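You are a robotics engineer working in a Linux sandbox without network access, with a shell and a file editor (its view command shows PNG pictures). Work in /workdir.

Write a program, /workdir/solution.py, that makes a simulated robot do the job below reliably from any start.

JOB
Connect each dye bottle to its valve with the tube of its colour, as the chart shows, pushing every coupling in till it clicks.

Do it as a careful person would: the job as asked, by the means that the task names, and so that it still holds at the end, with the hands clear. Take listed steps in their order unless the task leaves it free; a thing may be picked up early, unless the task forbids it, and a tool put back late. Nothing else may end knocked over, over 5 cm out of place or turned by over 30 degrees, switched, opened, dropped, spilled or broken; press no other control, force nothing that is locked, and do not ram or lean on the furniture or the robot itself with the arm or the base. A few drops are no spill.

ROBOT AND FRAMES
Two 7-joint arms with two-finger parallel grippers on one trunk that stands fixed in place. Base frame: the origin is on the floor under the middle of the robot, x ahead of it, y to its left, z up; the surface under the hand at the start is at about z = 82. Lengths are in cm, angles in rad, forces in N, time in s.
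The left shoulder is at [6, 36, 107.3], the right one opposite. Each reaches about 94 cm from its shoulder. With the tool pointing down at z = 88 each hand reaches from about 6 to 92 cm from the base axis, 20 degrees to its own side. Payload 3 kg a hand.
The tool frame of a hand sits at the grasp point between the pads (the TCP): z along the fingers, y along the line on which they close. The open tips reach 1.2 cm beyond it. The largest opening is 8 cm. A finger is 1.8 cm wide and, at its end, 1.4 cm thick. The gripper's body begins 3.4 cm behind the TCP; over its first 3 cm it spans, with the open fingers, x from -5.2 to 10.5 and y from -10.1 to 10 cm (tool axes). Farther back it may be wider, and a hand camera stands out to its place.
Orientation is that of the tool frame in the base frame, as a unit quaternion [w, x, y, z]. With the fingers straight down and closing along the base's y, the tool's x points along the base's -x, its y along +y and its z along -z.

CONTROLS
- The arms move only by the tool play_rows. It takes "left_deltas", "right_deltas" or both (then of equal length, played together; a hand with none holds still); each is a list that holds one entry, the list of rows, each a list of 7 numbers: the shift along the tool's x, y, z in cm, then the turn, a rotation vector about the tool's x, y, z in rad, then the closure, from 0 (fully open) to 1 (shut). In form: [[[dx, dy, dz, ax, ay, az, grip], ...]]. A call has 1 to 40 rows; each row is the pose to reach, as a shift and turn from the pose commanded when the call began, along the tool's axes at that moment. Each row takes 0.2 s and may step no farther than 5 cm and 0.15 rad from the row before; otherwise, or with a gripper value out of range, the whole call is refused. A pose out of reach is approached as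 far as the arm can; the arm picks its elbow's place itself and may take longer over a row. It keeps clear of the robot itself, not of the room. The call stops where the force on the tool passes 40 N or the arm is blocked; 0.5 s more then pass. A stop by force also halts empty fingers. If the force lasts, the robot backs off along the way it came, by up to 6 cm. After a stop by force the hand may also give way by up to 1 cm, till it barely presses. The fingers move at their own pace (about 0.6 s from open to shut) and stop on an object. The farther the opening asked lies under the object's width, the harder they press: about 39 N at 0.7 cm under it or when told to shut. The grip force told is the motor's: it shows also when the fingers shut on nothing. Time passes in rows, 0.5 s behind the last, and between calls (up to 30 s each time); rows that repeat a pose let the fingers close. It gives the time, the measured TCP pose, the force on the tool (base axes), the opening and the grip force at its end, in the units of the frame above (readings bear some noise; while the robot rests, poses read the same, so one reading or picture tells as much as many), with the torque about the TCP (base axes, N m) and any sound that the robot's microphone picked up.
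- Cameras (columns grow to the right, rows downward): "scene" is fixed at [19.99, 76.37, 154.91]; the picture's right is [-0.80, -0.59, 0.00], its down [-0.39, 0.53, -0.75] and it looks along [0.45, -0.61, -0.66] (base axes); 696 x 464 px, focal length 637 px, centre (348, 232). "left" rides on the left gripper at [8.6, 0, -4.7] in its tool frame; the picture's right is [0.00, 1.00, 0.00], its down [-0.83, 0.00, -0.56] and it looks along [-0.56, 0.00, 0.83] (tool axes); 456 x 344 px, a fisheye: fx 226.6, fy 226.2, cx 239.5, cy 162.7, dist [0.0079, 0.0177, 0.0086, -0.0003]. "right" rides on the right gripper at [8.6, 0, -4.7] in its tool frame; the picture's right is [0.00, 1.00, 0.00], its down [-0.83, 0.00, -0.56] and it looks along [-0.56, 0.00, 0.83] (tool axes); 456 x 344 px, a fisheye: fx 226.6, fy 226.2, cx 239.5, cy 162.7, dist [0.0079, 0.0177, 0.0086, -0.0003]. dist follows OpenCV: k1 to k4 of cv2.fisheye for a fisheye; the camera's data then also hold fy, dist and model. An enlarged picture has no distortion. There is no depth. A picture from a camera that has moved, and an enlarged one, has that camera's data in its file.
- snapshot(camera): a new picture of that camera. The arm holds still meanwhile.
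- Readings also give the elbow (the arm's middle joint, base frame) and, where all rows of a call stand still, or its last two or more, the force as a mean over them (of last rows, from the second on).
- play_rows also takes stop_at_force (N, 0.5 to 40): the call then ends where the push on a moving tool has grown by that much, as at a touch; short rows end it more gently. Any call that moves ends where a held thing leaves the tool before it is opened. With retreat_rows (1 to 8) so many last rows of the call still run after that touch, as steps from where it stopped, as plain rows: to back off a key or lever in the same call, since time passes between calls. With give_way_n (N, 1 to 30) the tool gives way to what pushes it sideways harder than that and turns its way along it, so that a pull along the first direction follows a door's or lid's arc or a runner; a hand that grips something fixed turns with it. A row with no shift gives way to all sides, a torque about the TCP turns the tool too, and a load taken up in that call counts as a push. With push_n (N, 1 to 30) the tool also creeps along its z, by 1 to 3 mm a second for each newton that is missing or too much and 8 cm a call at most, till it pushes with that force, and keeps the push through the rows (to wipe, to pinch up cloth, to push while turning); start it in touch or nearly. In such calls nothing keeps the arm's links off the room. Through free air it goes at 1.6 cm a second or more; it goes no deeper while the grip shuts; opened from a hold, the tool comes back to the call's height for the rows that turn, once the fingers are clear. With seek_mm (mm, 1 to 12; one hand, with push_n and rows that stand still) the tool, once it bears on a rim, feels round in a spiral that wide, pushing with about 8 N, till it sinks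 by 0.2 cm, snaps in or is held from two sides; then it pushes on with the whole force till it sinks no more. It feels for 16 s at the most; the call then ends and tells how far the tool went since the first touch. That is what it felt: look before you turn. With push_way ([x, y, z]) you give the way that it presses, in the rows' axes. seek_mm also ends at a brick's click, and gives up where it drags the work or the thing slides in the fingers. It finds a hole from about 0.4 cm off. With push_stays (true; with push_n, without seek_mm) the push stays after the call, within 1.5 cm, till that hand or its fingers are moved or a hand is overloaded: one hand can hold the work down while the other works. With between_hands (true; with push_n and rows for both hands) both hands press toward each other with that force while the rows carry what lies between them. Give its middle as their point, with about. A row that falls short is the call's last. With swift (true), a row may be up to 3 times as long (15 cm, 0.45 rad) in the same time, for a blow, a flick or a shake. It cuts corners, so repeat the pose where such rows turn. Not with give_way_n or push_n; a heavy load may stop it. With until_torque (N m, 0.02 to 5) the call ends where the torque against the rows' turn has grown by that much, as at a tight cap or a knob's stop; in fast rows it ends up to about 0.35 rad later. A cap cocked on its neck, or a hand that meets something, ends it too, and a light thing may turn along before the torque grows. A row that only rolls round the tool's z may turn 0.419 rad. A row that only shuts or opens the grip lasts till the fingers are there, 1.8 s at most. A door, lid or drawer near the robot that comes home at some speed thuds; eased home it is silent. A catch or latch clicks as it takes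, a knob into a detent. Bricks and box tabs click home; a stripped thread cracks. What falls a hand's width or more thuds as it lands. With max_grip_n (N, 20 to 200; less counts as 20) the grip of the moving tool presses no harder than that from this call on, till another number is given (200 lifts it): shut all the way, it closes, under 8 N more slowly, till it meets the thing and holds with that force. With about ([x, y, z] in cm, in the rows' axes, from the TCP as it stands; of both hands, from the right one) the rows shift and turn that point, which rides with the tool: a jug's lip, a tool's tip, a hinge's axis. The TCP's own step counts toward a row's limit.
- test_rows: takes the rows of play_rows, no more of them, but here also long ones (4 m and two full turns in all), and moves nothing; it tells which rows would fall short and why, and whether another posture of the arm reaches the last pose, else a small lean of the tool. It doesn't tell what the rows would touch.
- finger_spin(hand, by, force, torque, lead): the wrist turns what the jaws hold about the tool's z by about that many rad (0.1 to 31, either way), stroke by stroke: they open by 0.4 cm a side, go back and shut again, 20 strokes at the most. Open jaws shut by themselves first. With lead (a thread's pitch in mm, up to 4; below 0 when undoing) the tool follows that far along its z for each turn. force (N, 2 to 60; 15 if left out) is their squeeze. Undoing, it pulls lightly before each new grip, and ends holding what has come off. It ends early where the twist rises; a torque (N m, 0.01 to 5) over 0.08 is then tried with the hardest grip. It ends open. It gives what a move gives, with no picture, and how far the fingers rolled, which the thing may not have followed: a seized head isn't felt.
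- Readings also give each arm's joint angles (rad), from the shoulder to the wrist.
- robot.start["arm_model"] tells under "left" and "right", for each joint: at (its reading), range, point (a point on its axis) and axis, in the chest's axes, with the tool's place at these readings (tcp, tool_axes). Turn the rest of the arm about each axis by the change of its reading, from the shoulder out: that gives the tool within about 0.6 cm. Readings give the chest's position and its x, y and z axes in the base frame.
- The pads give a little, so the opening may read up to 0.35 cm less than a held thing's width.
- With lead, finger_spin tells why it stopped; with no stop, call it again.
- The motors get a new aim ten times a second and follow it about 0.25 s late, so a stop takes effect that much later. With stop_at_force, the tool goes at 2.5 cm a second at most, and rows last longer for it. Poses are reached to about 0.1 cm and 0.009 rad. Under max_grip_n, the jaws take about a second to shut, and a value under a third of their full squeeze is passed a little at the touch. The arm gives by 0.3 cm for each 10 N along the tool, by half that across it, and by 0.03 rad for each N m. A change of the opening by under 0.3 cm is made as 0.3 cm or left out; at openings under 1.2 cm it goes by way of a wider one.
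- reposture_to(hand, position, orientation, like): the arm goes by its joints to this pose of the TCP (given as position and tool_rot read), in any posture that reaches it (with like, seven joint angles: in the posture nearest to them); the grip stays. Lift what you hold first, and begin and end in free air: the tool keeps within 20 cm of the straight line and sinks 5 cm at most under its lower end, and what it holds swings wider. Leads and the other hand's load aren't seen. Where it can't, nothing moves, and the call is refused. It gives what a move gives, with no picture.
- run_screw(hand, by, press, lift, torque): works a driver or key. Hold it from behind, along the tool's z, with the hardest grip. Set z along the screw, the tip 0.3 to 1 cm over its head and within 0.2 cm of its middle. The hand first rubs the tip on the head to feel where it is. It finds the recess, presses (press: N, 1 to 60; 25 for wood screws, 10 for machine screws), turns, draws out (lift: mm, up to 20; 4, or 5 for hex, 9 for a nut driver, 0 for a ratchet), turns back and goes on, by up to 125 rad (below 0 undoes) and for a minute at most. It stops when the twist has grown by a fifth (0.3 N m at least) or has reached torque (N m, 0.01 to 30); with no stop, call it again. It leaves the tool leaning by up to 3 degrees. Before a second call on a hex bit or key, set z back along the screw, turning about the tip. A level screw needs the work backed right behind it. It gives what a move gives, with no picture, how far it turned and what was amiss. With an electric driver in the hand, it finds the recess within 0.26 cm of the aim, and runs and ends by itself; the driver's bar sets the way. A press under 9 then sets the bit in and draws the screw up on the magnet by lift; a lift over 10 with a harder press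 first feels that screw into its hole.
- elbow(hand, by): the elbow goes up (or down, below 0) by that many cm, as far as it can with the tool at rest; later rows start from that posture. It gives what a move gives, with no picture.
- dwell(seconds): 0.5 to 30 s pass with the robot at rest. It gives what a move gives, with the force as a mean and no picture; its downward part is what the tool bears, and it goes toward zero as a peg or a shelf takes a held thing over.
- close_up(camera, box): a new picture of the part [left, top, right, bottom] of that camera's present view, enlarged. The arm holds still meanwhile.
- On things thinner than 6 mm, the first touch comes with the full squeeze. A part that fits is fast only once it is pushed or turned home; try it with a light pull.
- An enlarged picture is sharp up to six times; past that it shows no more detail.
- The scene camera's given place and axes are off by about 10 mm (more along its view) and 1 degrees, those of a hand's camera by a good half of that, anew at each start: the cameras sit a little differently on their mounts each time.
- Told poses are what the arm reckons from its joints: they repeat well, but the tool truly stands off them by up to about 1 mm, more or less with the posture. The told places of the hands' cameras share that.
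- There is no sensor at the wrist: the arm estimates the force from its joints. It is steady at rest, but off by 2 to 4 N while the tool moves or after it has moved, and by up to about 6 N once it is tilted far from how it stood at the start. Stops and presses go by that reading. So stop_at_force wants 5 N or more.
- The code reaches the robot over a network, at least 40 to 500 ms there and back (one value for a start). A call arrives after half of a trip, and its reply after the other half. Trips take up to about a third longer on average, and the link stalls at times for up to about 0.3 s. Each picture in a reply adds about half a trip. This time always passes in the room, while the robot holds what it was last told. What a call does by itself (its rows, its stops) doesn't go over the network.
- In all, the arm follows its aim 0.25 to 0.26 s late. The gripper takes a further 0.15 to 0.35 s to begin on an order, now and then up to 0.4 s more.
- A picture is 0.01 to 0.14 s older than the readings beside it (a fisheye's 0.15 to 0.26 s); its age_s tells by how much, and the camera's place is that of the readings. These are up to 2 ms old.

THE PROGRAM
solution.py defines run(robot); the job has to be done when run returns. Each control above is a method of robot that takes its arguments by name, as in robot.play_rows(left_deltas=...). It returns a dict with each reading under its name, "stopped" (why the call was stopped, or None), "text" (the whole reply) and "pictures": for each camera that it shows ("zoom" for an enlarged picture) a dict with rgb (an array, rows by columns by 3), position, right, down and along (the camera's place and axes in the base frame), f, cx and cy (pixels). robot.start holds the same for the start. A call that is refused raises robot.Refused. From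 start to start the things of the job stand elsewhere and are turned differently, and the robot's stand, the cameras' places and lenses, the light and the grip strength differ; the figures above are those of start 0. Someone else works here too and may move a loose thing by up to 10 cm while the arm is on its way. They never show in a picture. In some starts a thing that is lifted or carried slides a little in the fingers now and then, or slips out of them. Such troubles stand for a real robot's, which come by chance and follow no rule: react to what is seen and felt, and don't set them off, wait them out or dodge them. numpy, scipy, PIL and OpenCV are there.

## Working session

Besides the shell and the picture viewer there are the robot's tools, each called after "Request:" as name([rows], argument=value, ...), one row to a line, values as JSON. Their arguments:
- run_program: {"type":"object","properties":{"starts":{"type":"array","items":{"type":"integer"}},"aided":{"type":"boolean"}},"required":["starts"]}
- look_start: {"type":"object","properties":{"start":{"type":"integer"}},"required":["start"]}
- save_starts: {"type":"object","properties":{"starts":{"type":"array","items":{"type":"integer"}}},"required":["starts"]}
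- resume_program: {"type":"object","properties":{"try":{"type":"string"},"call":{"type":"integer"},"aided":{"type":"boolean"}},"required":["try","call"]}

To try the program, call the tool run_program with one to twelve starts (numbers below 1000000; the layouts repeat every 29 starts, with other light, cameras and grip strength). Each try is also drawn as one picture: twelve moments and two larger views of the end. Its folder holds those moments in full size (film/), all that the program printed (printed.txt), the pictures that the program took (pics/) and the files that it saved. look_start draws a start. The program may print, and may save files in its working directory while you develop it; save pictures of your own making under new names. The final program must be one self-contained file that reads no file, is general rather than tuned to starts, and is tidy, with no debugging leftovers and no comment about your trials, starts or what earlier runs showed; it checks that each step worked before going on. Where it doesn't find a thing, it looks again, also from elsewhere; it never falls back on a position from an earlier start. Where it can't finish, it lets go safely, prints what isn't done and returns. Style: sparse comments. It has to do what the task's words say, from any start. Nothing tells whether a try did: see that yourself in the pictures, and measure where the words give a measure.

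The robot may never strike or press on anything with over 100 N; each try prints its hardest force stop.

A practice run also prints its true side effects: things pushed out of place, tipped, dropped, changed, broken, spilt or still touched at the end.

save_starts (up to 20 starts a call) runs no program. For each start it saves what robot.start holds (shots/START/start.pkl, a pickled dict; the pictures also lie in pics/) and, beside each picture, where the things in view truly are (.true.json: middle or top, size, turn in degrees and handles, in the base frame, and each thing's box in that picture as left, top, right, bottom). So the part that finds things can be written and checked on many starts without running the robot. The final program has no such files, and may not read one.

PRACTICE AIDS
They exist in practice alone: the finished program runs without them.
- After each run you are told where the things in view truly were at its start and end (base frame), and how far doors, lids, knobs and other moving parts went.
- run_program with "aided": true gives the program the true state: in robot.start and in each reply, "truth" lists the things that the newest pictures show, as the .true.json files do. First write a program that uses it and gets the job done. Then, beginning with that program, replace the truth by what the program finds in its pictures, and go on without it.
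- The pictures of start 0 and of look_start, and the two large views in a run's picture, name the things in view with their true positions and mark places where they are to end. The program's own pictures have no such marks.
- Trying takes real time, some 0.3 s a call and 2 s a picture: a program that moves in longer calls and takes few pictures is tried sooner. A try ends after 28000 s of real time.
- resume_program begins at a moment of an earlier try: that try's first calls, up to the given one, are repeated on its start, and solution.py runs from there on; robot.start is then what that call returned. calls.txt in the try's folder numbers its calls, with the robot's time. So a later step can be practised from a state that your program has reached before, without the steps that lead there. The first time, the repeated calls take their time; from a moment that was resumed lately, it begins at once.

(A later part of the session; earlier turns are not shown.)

```bash
cd /workdir && sed -n 1,330p src/c_job.py
```

```text
SAFE, CARRY, HOIST = 20.0, 12.0, 44.5
VALVE_LEAN, BOTTLE_LEAN = 0.25, 0.38
OPENING = 2.2
FRONT_EDGE = 19.0
SLACK = 25.0
LANDING = -1.05
DROOP = 0.09
TRIES = 7
# A coupling clicks only when it is straight: push, then push harder while raising and swaying its tail.
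PUSHES = [(21, through((0, 0.13), (0, 0.13))), (23, through((0, 0.25), (0, 0.25), (0, 0.05))),
          (23, through((0.2, -0.1), (-0.2, -0.1), (0, -0.35), (0, -0.1)))]

# Where to take hold: on a coupling's body, or on its tube with the coupling `ahead` cm farther on.
Target = collections.namedtuple("Target", "colour middle axis ahead")
Grip = collections.namedtuple("Grip", "cost position angles opening span")
Hold = collections.namedtuple("Hold", "cost hand target ground")
# What a hand holds, where it took it, the lean at which it lies level and how low it is in the fingers.
Held = collections.namedtuple("Held", "colour position angles level low")


class Job:
    def __init__(self, robot):
        self.link = Link(robot)
        self.left, self.right = self.hands = Hand(self.link, "left"), Hand(self.link, "right")
        self.unit = self.board = self.edge = None
        self.wanted, self.plugged, self.started, self.hoisted = [], set(), set(), set()
        self.hints, self.misses = {}, []
        self.tries, self.crossings = collections.Counter(), collections.Counter()
        self.lost, self.checked, self.pops = False, False, 0

    def other(self, hand):
        return self.right if hand is self.left else self.left

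    def worker(self, socket):
        """The hand that can push at that socket and leave the other one room on the unit."""
        return self.left if socket % 6 < 3 else self.right

    def solids(self):
        unit = self.unit.solids(self.plugged | self.started) if self.unit else []
        return unit + ([self.board] if self.board else [])

    def unit_for(self, hand):
        """The unit at the height at which that hand's camera sees it."""
        return Unit([*self.unit.origin[:2], hand.bench + VALVE_HEIGHT], self.unit.yaw)

    def spot(self, x, y, height):
        """A point given along the unit's x and y, at a height over the bench."""
        return self.unit.world([x, y, height - VALVE_HEIGHT])

    def anchor(self, colour):
        """Where the tube of that colour is plugged in, or None."""
        return next((self.unit.sockets[s] - 3.5 * X for s in self.plugged if self.wanted[s] == colour), None)

    def room(self, position, angles, opening=OPENING):
        points = position + hand_points(opening) @ attitude(angles).T
        return min((solid.gap(points).min() for solid in self.solids()), default=np.inf)

    # Getting about

    def travel(self, hand, position, angles, height=SAFE, **options):
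        """Goes there by way of a height at which the hand passes over all that is in between."""
        hand.rise(min(height, CARRY))
        start, start_angles, angles = hand.position, hand.angles, np.array(angles, float)
        for level in np.arange(BENCH + height, BENCH + SAFE + 4, 2):
            a, b = start + max(0, level - start[2]) * Z, position + max(0, level - position[2]) * Z
            if all(self.room(a + s * (b - a), start_angles + s * (angles - start_angles), hand.opening) > 1
                   for s in np.linspace(0, 1, 15)):
                break
        step = options.get("step", 4.0)
        if a[2] > start[2] + 1.2:
            hand.go(a, step=step, within=4)
        if b[2] > position[2] + 0.5:
            hand.go(b, angles, step=step, within=4)
        hand.go(position, angles, **options)

    def rest(self, hand):
        middle = self.unit.origin[1] if self.unit else 0
        home = np.array([44, middle + 50 * hand.side, BENCH + 29])
        if np.linalg.norm(hand.position - home) > 3:
            self.travel(hand, home, (0, 0.2, 0), height=17, within=12, opening=None if hand.held else 8)
            with contextlib.suppress(Trouble):
                hand.take_posture(ELBOW_UP)
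            if np.linalg.norm(hand.position - home) > 3:
                hand.go(home, (0, 0.2, 0), within=3)

    def in_reach(self, hand, x, y, height, yaw, lean):
        """That pose, or the nearest that the hand reaches, giving up yaw, lean and y in turn."""
        for shift, tilt, turn in itertools.product(range(0, 30, 2), (0, 0.2, 0.4), (0, 0.2, 0.4, 0.6)):
            pose = self.spot(x, y + shift * hand.side, height), (self.unit.yaw + yaw * (1 - turn), lean + tilt, 0)
            if hand.reaches(*pose):
                return pose
        raise Trouble(f"the {hand.name} hand doesn't reach over the bench")

    # Learning the scene

    def find_unit(self, hand, views=()):
        stands = iter([(42, 0, 32), (48, -12 * hand.side, 36), (48, 12 * hand.side, 36), (36, 0, 40)])
        views = list(views)
        while True:
            if not views:
                stand = next(stands, None)
                if stand is None:
                    raise Trouble("the dosing unit is nowhere to be seen")
                self.travel(hand, np.array(stand) + BENCH * Z, (0, 0.2, 0), settle=2, opening=8)
                views.append(hand.look())
            unit, score = rough_unit(views.pop())
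            note("rough", unit and unit.origin, score)
            if score > (0.6 if self.plugged else 0.72):
                self.unit = unit
                return

    def calibrate(self, hand):
        """Finds the camera's true mount and the unit's place from several views of the sockets."""
        views = []
        for x, y, height, yaw, lean in ((-8, 0, 20, 0, 0.75), (-2, 0, 20, 0, 0), (-7, 6, 14, -0.6, LEAN),
                                        (-6, 0, 9, 0, LEAN), (-7, -6, 14, 0.6, LEAN), (-7, 0, 15, 0, LEAN)):
            self.travel(hand, self.spot(x, y, height), (self.unit.yaw + yaw, lean, 0), height=0, settle=2)
            views.append(hand.look())
        unit, mount, seen = fit_unit(views, self.unit, range(12), (1.5, 0.9, 0.5, 0.4))
        colours = sorted_colours(views, unit.dyes, 50)
        if len(seen) < 50 or len(set(seen)) < 12 or not colours:
            raise Trouble("the sockets are not where the unit seemed to be")
        self.unit, hand.mount, hand.bench = unit, mount, unit.bench
        self.edge = unit.origin[0] - FRONT_EDGE
        hand.white = np.median([view.white for view in views], axis=0)
        return colours

    def study_chart(self):
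        for side, x, y, height in ((1, -4, 33, 24), (1, -10, 28, 28), (1, -2, 42, 22), (1, -14, 38, 30),
                                   (-1, -6, 33, 26), (-1, -14, 28, 30)):
            hand = self.left if side > 0 else self.right
            self.travel(hand, self.spot(x, side * y, height), (self.unit.yaw, 0.45, 0), settle=2, opening=8)
            colours, board = read_chart(hand.look(), hand.bench)
            if colours:
                self.board = board
                return colours
        raise Trouble("the chart can't be read")

    def spot_tubes(self, hand):
        """Notes which tubes lie at that hand's side of the unit."""
        ground = self.survey(hand, self.spot(3, 28 * hand.side, 0))
        for colour in HUES:
            ends = [middle for middle, _, doubt in ground.couplings(colour) if doubt < 0.5]
            if ends:
                self.hints[colour] = np.mean(ends, axis=0)
        note("hints", {c: self.unit.local(p)[:2].round().tolist() for c, p in self.hints.items()})

    def learn_scene(self):
        first = [self.right.first[0]] if self.unit is None else []
        self.rest(self.left)
        self.find_unit(self.right, first)
        self.calibrate(self.right)
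        self.spot_tubes(self.right)
        self.rest(self.right)
        bottles = self.calibrate(self.left)
        valves = self.study_chart()
        self.spot_tubes(self.left)
        self.wanted = valves + bottles
        note("scene", self.unit.origin, self.left.bench, self.right.bench)

    def track_unit(self, hand, socket):
        """Fits the unit to its free sockets from in front of that one, and gives those that are seen."""
        _, y, z = self.unit.places[socket]
        free = [s for s in range(12) if s not in self.plugged]
        enough = (0, 1, 1, 2, 3)[min(len(set(free) - self.started), 4)]
        stands = (-4.5, 12.6 + 0.8 * z), (4.5, 17.5), (-7, 20), (7, 20)
        for wide, (aside, height) in itertools.product((False, True), stands):
            self.travel(hand, *self.in_reach(hand, -6, y + aside, height, 0, LEAN), height=CARRY, step=2.5, settle=2)
            view = hand.look()
            guess = wide and rough_unit(view)[0] or self.unit
            guess = Unit([*guess.origin[:2], hand.bench + VALVE_HEIGHT], guess.yaw)
            unit, _, seen = fit_unit([view], guess, free, (1.8, 0.8, 0.4) if wide else (1.3, 0.4), hand.mount)
            dyes = tinted(view, unit.dyes, self.wanted[6:]).sum()
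            note("track", unit.origin - self.unit.origin, np.degrees(unit.yaw), seen, len(free), dyes, wide)
            if dyes >= 2 + wide and len(seen) >= enough:
                self.unit, self.lost = unit, False
                return seen
        self.lost = True
        raise Trouble("the unit is not where it was")

    def refind_unit(self):
        self.rest(self.left)
        self.find_unit(self.right)
        self.track_unit(self.right, 9)

    def survey(self, hand, point, height=SAFE):
        """A picture of the bench round a point, from above."""
        self.rest(self.other(hand))
        x, y, _ = self.unit.local(point)
        stand, angles = self.spot(np.clip(x - 3, -9, 8), y, height), (self.unit.yaw, 0.0, 0)
        for _ in range(40):
            if hand.reaches(stand, angles):
                break
            stand = stand + normed((hand.shoulder + 45 * X - stand) * [1, 1, 0])
        self.travel(hand, stand, angles, height=17, settle=2, within=3, opening=None if hand.held else 8)
        note("survey", hand.name, self.unit.local(hand.position))
        return Ground(hand.look(), self.unit_for(hand), self.solids(), self.edge)

    # Choosing a hold

    def plan_grip(self, hand, target, ground):
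        """The cheapest way for that hand to take a target, or None."""
        colour, middle, axis, ahead = target
        clutter, grips = ground.clutter(colour, middle, axis), []
        radius = TUBE if ahead else RADIUS
        lean = np.clip((VALVE_LEAN if self.anchor(colour) is None else BOTTLE_LEAN) + np.arcsin(axis[2]), 0.1, 0.42)
        skews = np.radians([0, 30, -30] if ahead else [0, 12, -12, 24, -24, 36, -36, 48, -48, 60, -60])
        for skew, play in itertools.product(skews, (1.5, 0.8)):
            yaw = wrapped(np.arctan2(axis[1], axis[0]) + skew + 0.8 * hand.side) - 0.8 * hand.side
            span = min(2 * radius + 1.8 * abs(np.sin(skew)), 3.0) / max(np.cos(skew), 0.85)
            angles, opening = np.array([yaw, lean, 0]), span + play + 0.6 * bool(ahead)
            position = grip_position(middle, radius, angles)
            if not (hand.reaches(position, angles) and hand.reaches(position + 7 * Z, angles)):
                continue
            room = self.room(position, angles, opening)
            if room > 0.35:
                swept = patch_points(middle - SETBACK * heading(yaw), heading(yaw), heading(yaw + np.pi / 2),
                                     1.2, opening / 2 + 1.5, ground.STEP)
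                cost = (2 * skew ** 2 + 0.5 * max(0, 1.2 - room) + 0.05 * (play < 1)
                        + 1.5 * ground.at(clutter, swept).sum() * ground.STEP ** 2)
                grips.append(Grip(cost, position, angles, opening, span))
        return min(grips, key=lambda grip: grip.cost, default=None)

    def can_start(self, hand, socket):
        lean = VALVE_LEAN if socket < 6 else BOTTLE_LEAN
        return hand.reaches(self.unit.sockets[socket] + [-2, 0, 1], (self.unit.yaw, lean, 0))

    def best_hold(self, targets, ground, hands, socket):
        """The cheapest hold on one of the (cost, target) for any of the hands, or None."""
        holds = []
        for (cost, target), hand in itertools.product(targets, hands):
            if grip := self.plan_grip(hand, target, ground):
                cost += grip.cost + 0.1 * max(0, -hand.side * target.middle[1] - 14)
                cost += 2.5 * sum(miss.colour == target.colour and np.linalg.norm(miss.middle - target.middle) < 1.5
                                  for miss in self.misses)
                if not target.ahead and hand is not self.worker(socket):
                    cost += 0.9 if self.can_start(hand, socket) else 2.0
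                holds.append(Hold(cost, hand, target, ground))
        return cheapest(holds)

    def hold_on_end(self, socket, ground, hands):
        """The best hold on a free coupling in view, or else on the tube just behind it."""
        colour, ends = self.wanted[socket], []
        for middle, axis, doubt in ground.couplings(colour):
            curls = self.anchor(colour) is None and ground.lies_left(colour, middle, axis)
            ends.append((doubt + 1.5 * curls, Target(colour, middle, axis, 0)))
            note("seen", colour, middle, axis, self.unit.local(middle), doubt, bool(curls), [g and round(float(g.cost), 2) for h in self.hands for g in [self.plan_grip(h, ends[-1][1], ground)]])
        hold = self.best_hold(ends, ground, hands, socket)
        if hold and hold.cost < 3:
            return hold
        behind = []
        for (doubt, end), (point, way) in itertools.product(ends, ground.stretches(colour)):
            ahead = np.linalg.norm(end.middle - point)
            if 3.5 < ahead < 13 and (end.middle - point) @ end.axis > 0.6 * ahead:
                way = way * np.sign(way @ (end.middle - point))
                behind.append((3.2 + 2 * doubt + 0.06 * ahead, Target(colour, point, way, ahead)))
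        return cheapest([hold, self.best_hold(behind, ground, hands, socket)])

    def hold_on_tube(self, socket, ground, hand):
        """The best hold on a tube whose free end is out of sight: as near to that end as may be."""
        colour = self.wanted[socket]
        anchor, targets = self.anchor(colour), []
        length = None if anchor is None else ground.along_tube(colour, anchor)
        for point, way in ground.stretches(colour):
            for axis in (way, -way):
                cost = 7 + 0.03 * np.linalg.norm(point - self.unit.origin) - 0.3 * axis[0]
                if anchor is not None:
                    here, farther = ground.at(length, np.array([point, point + 0.6 * axis]))
                    cost += 2 * (farther < here) - 0.1 * here
                if anchor is None or min(here / 2, np.linalg.norm(point - anchor)) > 6:
                    targets.append((cost, Target(colour, point, axis, 8)))
        return self.best_hold(targets, ground, [hand], socket)

    def choose_hold(self, socket):
        """Looks for the socket's tube, first where it is thought to be."""
        colour, worker = self.wanted[socket], self.worker(socket)
        places = [self.spot(*place, 0) for place in ((0, 25), (4, -28), (-8, 6), (-8, -12), (0, 42), (10, -44))]
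        places.sort(key=lambda place: np.linalg.norm(place - self.hints.get(colour, worker.shoulder)))
        holds, grounds = [], []
        for place in ([self.hints[colour]] if colour in self.hints else []) + places:
            hand = worker if worker.side * place[1] > -22 else self.other(worker)
            ground = self.survey(hand, place)
            hold = self.hold_on_end(socket, ground, self.hands)
            if hold and hold.hand is not hand:
                hand, ground = hold.hand, self.survey(hold.hand, hold.target.middle)
                hold = self.hold_on_end(socket, ground, [hand])
            if hold and hold.cost < 5:
                return hold
            holds.append(hold)
            grounds.append((ground, hand))
        hold = cheapest(holds + [self.hold_on_tube(socket, ground, hand) for ground, hand in grounds])
        if not hold:
            raise Trouble(f"no end of the {colour} tube is to be had")
        return hold

    def clear_spot(self, hand, socket):
        """The emptiest place near a socket where that hand and its worker get at a coupling."""
        colour, towards = self.wanted[socket], self.unit.sockets[socket]
        ground = self.survey(hand, self.spot(-8, self.unit.places[socket, 1], 0))
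        clutter = np.maximum(ground.clutter(colour), ~ground.seen)
        crowding = cv2.GaussianBlur(clutter, (0, 0), sigmaX=2.8 / ground.STEP, sigmaY=2.2 / ground.STEP)
        angles, anchor, spots = (self.unit.yaw, LEAN, 0), self.anchor(colour), []
        shunned = [middle for middle, _, _ in ground.couplings(colour)]
        shunned += [miss.middle for miss in self.misses if miss.colour == colour][-3:]
        for x, y in itertools.product(np.arange(-12, 7, 2), np.arange(-34, 35, 1.5)):
            point = self.spot(x, y, 1.7)
            taut = 0 if anchor is None else max(0, np.linalg.norm(point - anchor) - SLACK)
            if all(taker.reaches(point + 2 * normed(point - taker.shoulder) + 4 * Z, angles)
                   for taker in (hand, self.worker(socket))):
                cost = (10 * ground.at(crowding, point[None])[0] + 0.3 * max(0, 3 - self.room(point, angles))
                        + 0.015 * np.linalg.norm(point - towards) + 0.05 * max(0, -7 - x) + 0.5 * taut
                        + 0.15 * sum(max(0, 6 - np.linalg.norm(point - place)) for place in shunned))
                spots.append((cost, point))
        if not spots:
            raise Trouble(f"there is no place to lay the {colour} tube")
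        note("spot", self.unit.local(min(spots, key=lambda spot: spot[0])[1]), min(spots, key=lambda spot: spot[0])[0])
        return min(spots, key=lambda spot: spot[0])[1]

    # Handling a tube

    def close_on(self, hand, target, angles):
        low = (hand.position - grip_position(target.middle, RADIUS, angles))[2]
        hand.grip(0, lift=0.05)
        note("width", hand.opening)
        if not (0.12 < hand.opening < 0.65 if target.ahead else 1.05 < hand.opening < 1.5):
            raise Trouble(f"the {target.colour} tube is not in the fingers as it should be")
        hand.held = Held(target.colour, hand.position, hand.angles, angles[1] - np.arcsin(target.axis[2]),
                         low if low > 0.25 else 0)
```

```bash
cd /workdir && sed -n 330,700p src/c_job.py
```

```text
                         low if low > 0.25 else 0)
        middle, frame = hand.held_pose()
        if not target.ahead and self.crossings[target.colour] < 4:
            if hand.look_at(middle, 2.2).crossed(target.colour, middle, frame):
                self.crossings[target.colour] += 1
                self.let_go(hand)
                raise Trouble(f"another tube is pinched with the {target.colour} coupling")

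    def take(self, hold):
        _, hand, target, ground = hold
        colour, grip = target.colour, self.plan_grip(hand, target, ground)
        self.misses.append(target)
        self.hints[colour] = target.middle
        self.travel(hand, grip.position + 7 * Z, grip.angles, height=CARRY + 2, settle=2, opening=5)
        if not target.ahead:
            views = [ground.view, hand.look_at(target.middle, 4.0)]
            frame = about_z(np.arctan2(target.axis[1], target.axis[0]))
            middle, axis, shown = fit_coupling(views, [view.tint(colour) for view in views], frame,
                                               target.middle, [0.4, 0.3, 0.25, 0.12, 0.04])
            note("near", colour, middle, axis, shown)
            target = Target(colour, middle, axis, 0)
            grip = self.plan_grip(hand, target, ground)
            if shown < 0.35 or grip is None or views[1].dye_at(middle, axis) != colour:
                raise Trouble(f"the {colour} coupling is not as it seemed")
        _, position, angles, opening, span = grip
        hand.go(position + 2.2 * Z, angles, step=2, settle=1, opening=opening)
        hand.move(position + 0.8 * Z, angles, step=0.5, stop_at_force=8)
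        for force in (7, 9):
            hand.move(position - (0.8 if target.ahead else 0.4) * Z, angles, step=0.15, stop_at_force=force)
            note("touch", hand.name, target.ahead, grip.cost, angles, opening, hand.position - position, self.link.readings[hand.name + "_joint angles"])
            if hand.position[2] < position[2] + 0.28 or force > 7:
                break
            # A finger stands on the tray's rim or on another tube: narrow the grip.
            hand.move(hand.position + 0.25 * Z)
            hand.grip(span + 0.4)
        if hand.position[2] > position[2] + 0.7:
            raise Trouble(f"the fingers don't get down to the {colour} tube")
        self.close_on(hand, target, angles)
        self.misses.pop()

    def hoist(self, hand, socket):
        """Lifts a loose tube clear of the others and lays its far end out to the right of the socket."""
        level, bend = hand.held.level, np.array([self.edge - self.unit.origin[0], self.unit.places[socket, 1]])
        far, near = (bend + length * heading(LANDING)[:2] for length in (22, 14))
        hand.rise(7)
        hand.go(hand.position + 15 * Z, step=2.5, within=10)
        hand.go(*self.in_reach(hand, -9, self.unit.local(hand.position)[1], HOIST, 0, 0.7), step=2.5, within=10)
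        hand.go(*self.in_reach(hand, *far, HOIST, LANDING, 0.7), step=2, settle=7, within=10)
        note("top", self.unit.local(hand.position), hand.angles, ends(self))
        hand.go(*self.in_reach(hand, *far, HOIST - 8, LANDING, 0.7), step=1.5, within=10)
        hand.go(*self.in_reach(hand, *near, CARRY + 0.7, LANDING, level), step=1.8, within=10)
        self.hints[hand.held.colour] = self.spot(*(bend + 17 * heading(LANDING)[:2]), 0)
        self.hoisted.add(hand.held.colour)
        note("landed", self.unit.local(hand.position), hand.angles, ends(self))

    def let_go(self, hand):
        """Opens the fingers and lifts them clear, tipping off any tube that has caught on a pad."""
        hand.held = None
        if hand.closure < 0.9:
            return
        hand.grip(OPENING)
        with contextlib.suppress(Trouble):
            hand.rise(max(CARRY, hand.position[2] - hand.bench + 4.5))
        hand.grip(8)
        start, angles = hand.position, hand.angles
        for shift, lift in ((3, 1), (6, 3), (9, 0), (6, 6)):
            if not (side := hand.snag()):
                return
            note("SNAG", side, shift)
            aside = start + side * shift * heading(angles[0] + np.pi / 2) + lift * Z
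            hand.move(aside, (*angles[:2], side * 0.9), step=1, stop_at_force=8)
            hand.move(hand.position + 2 * Z, step=0.5, stop_at_force=6)
            hand.move(hand.position, (*angles[:2], 0), settle=2)

    def lay(self, hand, point, angles):
        """Puts what the hand holds down on the bench or tray under that point."""
        above = np.array([*point[:2], hand.bench + tip_depth(LEAN) + 3.2])
        self.hints[hand.held.colour] = above - 4 * Z
        self.travel(hand, above, angles, height=CARRY, step=2.5)
        hand.move(above - 3.1 * Z, step=0.35, stop_at_force=7)
        self.let_go(hand)
        note("laid", self.unit.local(point), ends(self))

    def gauge(self, hand, socket):
        """The tip and the axis of the held coupling in the tool's frame, seen against the white block."""
        colour, y = hand.held.colour, self.unit.places[socket, 1]
        between = y + (PITCH / 2 if socket % 6 == 5 else -PITCH / 2)
        hand.go(self.unit.world([-6.8, between, 9]), (self.unit.yaw, 0, 0), step=2, settle=2, within=3)
        middle, frame = hand.held_pose()
        view = hand.look_at(middle, 2.2)
        middle, axis, shown = fit_coupling([view], [view.silhouette(colour)], frame, middle,
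                                           [0.5, 0.06, 0.25, 0.04, 0.15], ferrule=True,
                                           starts=[(0, 0, 0, 0, 0), (0, 0, -0.3, 0, 0.15), (0, 0, 0.5, 0, -0.2)])
        note("gauge", colour, middle, axis, shown, (middle - hand.position) @ frame, axis @ frame, hand.opening)
        if shown < 0.55 or not 1.0 < hand.opening < 1.55 or (middle - hand.position) @ axis < -0.1:
            raise Trouble(f"the {colour} coupling sits badly in the fingers")
        return (middle + TO_TIP * axis - DROOP * frame[:, 2] - hand.position) @ hand.axes, axis @ hand.axes

    def aim(self, hand, socket):
        """Brings the held coupling before its socket; gives the pose at which its tip is at the mouth."""
        self.track_unit(hand, socket)
        tip, axis = self.gauge(hand, socket)
        unit = self.unit_for(hand)
        way, left = unit.axes[:, 0], unit.axes[:, 1]
        nominal = attitude((unit.yaw, hand.held.level, -0.1 * hand.side * (hand is self.worker(socket))))
        angles = angles_of(Rotation.align_vectors([way], [nominal @ axis])[0].as_matrix() @ nominal, unit.yaw)
        lean = np.clip(angles[1], *((0.03, 0.47) if socket < 6 else (0.27, 0.7)))
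        note("lean", angles[1], lean)
        if abs(lean - angles[1]) > 0.08:
            raise Trouble(f"the {hand.held.colour} coupling has tilted in the fingers")
        angles[1] = lean
        mouth = unit.sockets[socket] - attitude(angles) @ tip
        if socket < 6 and self.plugged & {max(6, socket + 5), socket + 6}:
            # A tube from the bottles hangs in the way: come down beside it and brush it aside.
            beside = mouth - 2.2 * way + (4 if self.tries[socket] % 3 == 2 else -4) * left
            hand.go(beside + 8 * Z, angles, step=2)
            hand.go(beside + 1.8 * Z, angles, step=1.5)
            hand.go(mouth - 2.2 * way + 1.8 * Z, angles, step=1)
        hand.go(mouth - 1.8 * way, angles, step=1.5)
        return mouth, angles

    def set_in(self, hand, socket, mouth, angles):
        """Feels the held coupling into its socket, as far as the catch."""
        way, left = self.unit.axes[:, 0], self.unit.axes[:, 1]
        force, enough, plenty = (10, 0.08, 0.3) if hand is self.worker(socket) else (8.5, 0.33, 0.55)

        def depth():
            if hand.opening < 0.9:
                self.started.add(socket)
                raise Trouble(f"the {self.wanted[socket]} coupling has slipped from the fingers")
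            return (hand.position - mouth) @ way

        for aside, up in ((0, 0), (0, 0.2), (0, -0.2), (0.3, 0), (-0.3, 0)):
            start = mouth + aside * left + up * Z
            hand.go(start - 0.6 * way, angles, step=0.5, settle=2)
            note("aim", angles, hand.held.colour, hand.position, "socket", self.unit_for(hand).sockets[socket], self.link.readings[hand.name + "_joint angles"])
            hand.move(start + 1.0 * way, angles, step=0.08, stop_at_force=6)
            note("in", (hand.position - mouth) @ self.unit.axes, hand.force, hand.held.colour, hand.position)
            for width in (0.22, 0.3):
                if not -0.9 < depth() < plenty:
                    break
                hand.press(way, force, spiral(width, 0.18))
                note("pressed", (hand.position - mouth) @ self.unit.axes, hand.force, hand.held.colour, hand.position)
            if depth() > enough:
                self.started.add(socket)
                return True
            hand.move(hand.position - 0.5 * way, step=0.25)
        hand.go(mouth - 2.2 * way, angles, step=0.5)
        return False

    def coupling_in(self, hand, socket):
        """The coupling that sits in a socket as a target, and how deep it is in; or None and None."""
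        colour, unit = self.wanted[socket], self.unit_for(hand)
        guess = unit.sockets[socket] + (1 - TO_TIP) * unit.axes[:, 0]
        view = hand.look_at(guess, 3.5)
        middle, axis, shown = fit_coupling([view], [view.tint(colour)], unit.axes, guess, [0.5, 0.2, 0.06, 0.04, 0.06])
        note("inside", socket, colour, middle, axis, shown, (middle - unit.sockets[socket]) @ unit.axes + TO_TIP * X)
        if shown < 0.5:
            return None, None
        return Target(colour, middle, axis, 0), (middle - unit.sockets[socket]) @ unit.axes[:, 0] + TO_TIP

    def regrip(self, hand, socket):
        """Takes hold of a coupling that sits loosely in its socket."""
        self.rest(self.other(hand))
        empty = socket in self.track_unit(hand, socket)
        angles = np.array([self.unit.yaw, VALVE_LEAN if socket < 6 else BOTTLE_LEAN, -0.1 * hand.side])
        hand.go(self.unit.sockets[socket] + [-2.5, 0, 8], angles, step=2.5, settle=2, opening=5)
        target, depth = self.coupling_in(hand, socket)
        if empty or not target:
            self.started.discard(socket)
            self.hints[self.wanted[socket]] = self.spot(-5, self.unit.places[socket, 1], 0)
            raise Trouble(f"the {self.wanted[socket]} coupling is no longer in its socket")
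        position = grip_position(target.middle, RADIUS, angles)
        if crossings := self.crossings[target.colour]:
            # Another tube arches over the coupling: brush it aside with the shut fingers.
            over, aside = position + 1.75 * upright(angles), 4 * (-1) ** crossings * self.unit.axes[:, 1]
            hand.go(over + aside + 7 * Z, angles, step=1.5, settle=3, opening=0)
            hand.go(over + aside, angles, step=1.5)
            hand.go(over, angles, step=0.7)
            hand.grip(OPENING)
        else:
            hand.go(position + 2.4 * upright(angles), angles, step=2, settle=2, opening=OPENING)
        for force in (7, 9):
            if not hand.move(position, angles, step=0.4, stop_at_force=force):
                break
        if hand.position[2] > position[2] + 0.4:
            self.crossings[target.colour] += 1
            raise Trouble(f"the fingers don't get down to the {target.colour} coupling")
        self.close_on(hand, target._replace(axis=X), angles)
        hand.held = hand.held._replace(position=None)
        if depth < 0.2:
            self.draw_out(hand, socket)

    def draw_out(self, hand, socket):
        self.started.discard(socket)
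        hand.go(hand.position - 3.2 * self.unit.axes[:, 0], step=0.3)

    @contextlib.contextmanager
    def unit_held(self, holder, socket):
        """Presses the unit onto the bench, as near to the socket as the working hand leaves room for."""
        y = holder.side * min(holder.side * self.unit.places[socket, 1] + 14.6, 12.3)
        touch = self.unit_for(holder).world([2.0, y, 4.72])
        angles = (self.unit.yaw - holder.side * np.pi / 2, 0.65 if abs(y) > 12 else 0.5, 0.55 * holder.side)
        holder.take_posture(ELBOW_OUT)
        self.travel(holder, touch + [-2, 4 * holder.side, 9], angles, height=17, opening=0)
        holder.go(touch + 0.8 * Z, angles, step=2)
        try:
            holder.press(-Z, 27, np.zeros((9, 2)), push_stays=True)
            note("hold", holder.position - touch, holder.force, self.link.readings[holder.name + "_joint angles"])
            if holder.force[2] < 10:
                raise Trouble("the unit is not held down")
            yield
        finally:
            holder.move(holder.position + [-0.3, 0.3 * holder.side, 2], step=0.5)
            holder.move(holder.position + [-2, 4 * holder.side, 8], step=2.5, opening=8)
        self.rest(holder)

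    def click(self, hand, socket):
        """Pushes a started coupling home and lets go, or draws it out again if it doesn't click."""
        begin, way, heard = hand.position, self.unit.axes[:, 0], len(self.link.sounds)
        for push in (*PUSHES, None):
            if push:
                stopped = hand.press(way, *push)
            else:
                stopped = hand.move(hand.position + 0.6 * way, step=0.08, stop_at_force=9)
            note("push", push and push[0], bool(stopped), self.link.sounds[heard:], (hand.position - begin) @ self.unit.axes, hand.force, hand.held.colour, hand.position)
            if self.link.sounds[heard:][-1:] == ["snap"]:
                self.started.discard(socket)
                self.plugged.add(socket)
                hand.ease_off(way)
                return self.let_go(hand)
            if hand.opening < 0.9:
                raise Trouble(f"the {self.wanted[socket]} coupling has slipped from the fingers")
            if stopped or (hand.position - begin) @ way > 1.3:
                break
        self.draw_out(hand, socket)

    # The job as a whole

    def advance(self, socket):
        """One step towards that socket: plugs its coupling in, or lays it where that can be done."""
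        worker = self.worker(socket)
        self.checked = False
        if socket not in self.started:
            if self.tries[socket] > 1:
                self.rest(self.other(worker))
                self.track_unit(worker, socket)
            hold = self.choose_hold(socket)
            hand, ahead = hold.hand, hold.target.ahead
            note("ADVANCE", self.wanted[socket], socket, hand.name, ahead, hold.cost)
            if ahead or not self.can_start(hand, socket):
                spot = self.clear_spot(hand, socket)
                self.take(hold)
                self.lay(hand, spot - min(ahead, spot[0] - self.edge - 3) * X, (self.unit.yaw, LEAN, 0))
                return
            self.take(hold)
            if hold.target.colour not in self.hoisted:
                self.hoist(hand, socket)
            if hand is not worker:
                if not any(self.set_in(hand, socket, *self.aim(hand, socket)) for _ in range(2)):
                    raise Trouble(f"the {hold.target.colour} coupling doesn't find its socket")
                hand.ease_off(self.unit.axes[:, 0])
                self.let_go(hand)
        if not worker.held:
            self.regrip(worker, socket)
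        for _ in range(3):
            pose = None if socket in self.started else self.aim(worker, socket)
            with self.unit_held(self.other(worker), socket):
                if pose is None or self.set_in(worker, socket, *pose):
                    self.click(worker, socket)
            if socket in self.plugged:
                note("PLUGGED", socket, ends(self))
                return
            self.tries[socket] += 1
        raise Trouble(f"the {self.wanted[socket]} coupling doesn't click home")

    def check(self):
        """Looks at every plugged coupling; one that is gone or stands out counts as not plugged."""
        self.pops, hand, depths = self.link.sounds.count("pop"), self.right, {}
        self.rest(self.left)
        if self.todo():
            self.track_unit(hand, min(self.todo(), key=lambda socket: self.unit.places[socket, 1]))
        for y in (6.3, -6.3, 12, 0, -12):
            unsure = [s for s in sorted(self.plugged - set(depths)) if abs(self.unit.places[s, 1] - y) < 7]
            if not unsure:
                continue
            self.travel(hand, *self.in_reach(hand, 2, y, 20, 0, 0), settle=2, opening=8)
            view, unit = hand.look(), self.unit_for(hand)
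            for socket in unsure:
                target, depth = self.coupling_in(hand, socket)
                if target:
                    depths[socket] = depth
                elif find_bore(view, unit.sockets[socket], unit.axes, 0.6) is not None:
                    note("GONE", socket)
                    self.plugged.discard(socket)
        note("depths", {s: round(float(d), 2) for s, d in sorted(depths.items())}, "unseen", self.plugged - set(depths))
        slopes = [(depths[a] - depths[b]) / (a - b) for a, b in itertools.combinations(depths, 2) if a // 6 == b // 6]
        slope = np.median(slopes) if len(slopes) > 9 else 0
        depths = {socket: depth - slope * (socket % 6 - 2.5) for socket, depth in depths.items()}
        for socket, depth in depths.items():
            if depth < np.median([SEATED, *(d for s, d in depths.items() if s // 6 == socket // 6)]) - 0.42:
                note("LOOSE", socket)
                self.plugged.discard(socket)
                self.started.add(socket)
        self.checked = True

    def recover(self, socket=None):
        """Puts down what a hand still holds and brings both hands clear."""
        for hand in sorted(self.hands, key=lambda hand: hand.held is not None):
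            with contextlib.suppress(Trouble):
                if hand.held and hand.opening > 0.12 and socket not in self.started:
                    if self.lost and hand.held.position is not None:
                        self.lay(hand, hand.held.position, hand.held.angles)
                    else:
                        self.lay(hand, self.clear_spot(hand, socket), (self.unit.yaw, LEAN, 0))
            with contextlib.suppress(Trouble):
                self.let_go(hand)
            with contextlib.suppress(Trouble):
                self.rest(hand)

    def attempt(self, step, socket=None):
        try:
            if self.lost:
                self.refind_unit()
            step() if socket is None else step(socket)
        except Trouble as trouble:
            print(f"Trying again: {trouble}")
            note("TROUBLE", str(trouble), ends(self), [self.link.readings[h.name + "_joint angles"] for h in self.hands])
            self.recover(socket)

    def todo(self):
        """The sockets still to do: tube by tube from the left, the valve before the bottle."""
        order = [s for valve in range(6) for s in (valve, self.wanted.index(self.wanted[valve], 6))]
        return [s for s in order if s not in self.plugged]

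    def work(self):
        while not self.wanted and self.tries["scene"] < 4:
            self.tries["scene"] += 1
            self.attempt(self.learn_scene)
        while self.wanted:
            socket = min((s for s in self.todo() if self.tries[s] < 2 * TRIES),
                         key=lambda s: self.tries[s] // TRIES, default=None)
            doubtful = self.link.sounds.count("pop") > self.pops or (socket is None and not self.checked)
            if doubtful and self.tries["check"] < TRIES:
                self.tries["check"] += 1
                self.attempt(self.check)
            elif socket is not None:
                self.tries[socket] += 1
                self.attempt(self.advance, socket)
            else:
                break
        self.recover()


def cheapest(holds):
    return min(filter(None, holds), key=lambda hold: hold.cost, default=None)


def run(robot):
    job = Job(robot)
    job.work()
    if not job.wanted:
        print("Not done: the unit or its chart could not be made out; no tube is connected.")
    for socket in job.todo() if job.wanted else []:
        place = f"valve {socket + 1}" if socket < 6 else "its bottle"
        print(f"Not done: the {job.wanted[socket]} tube is not connected to {place}.")
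```

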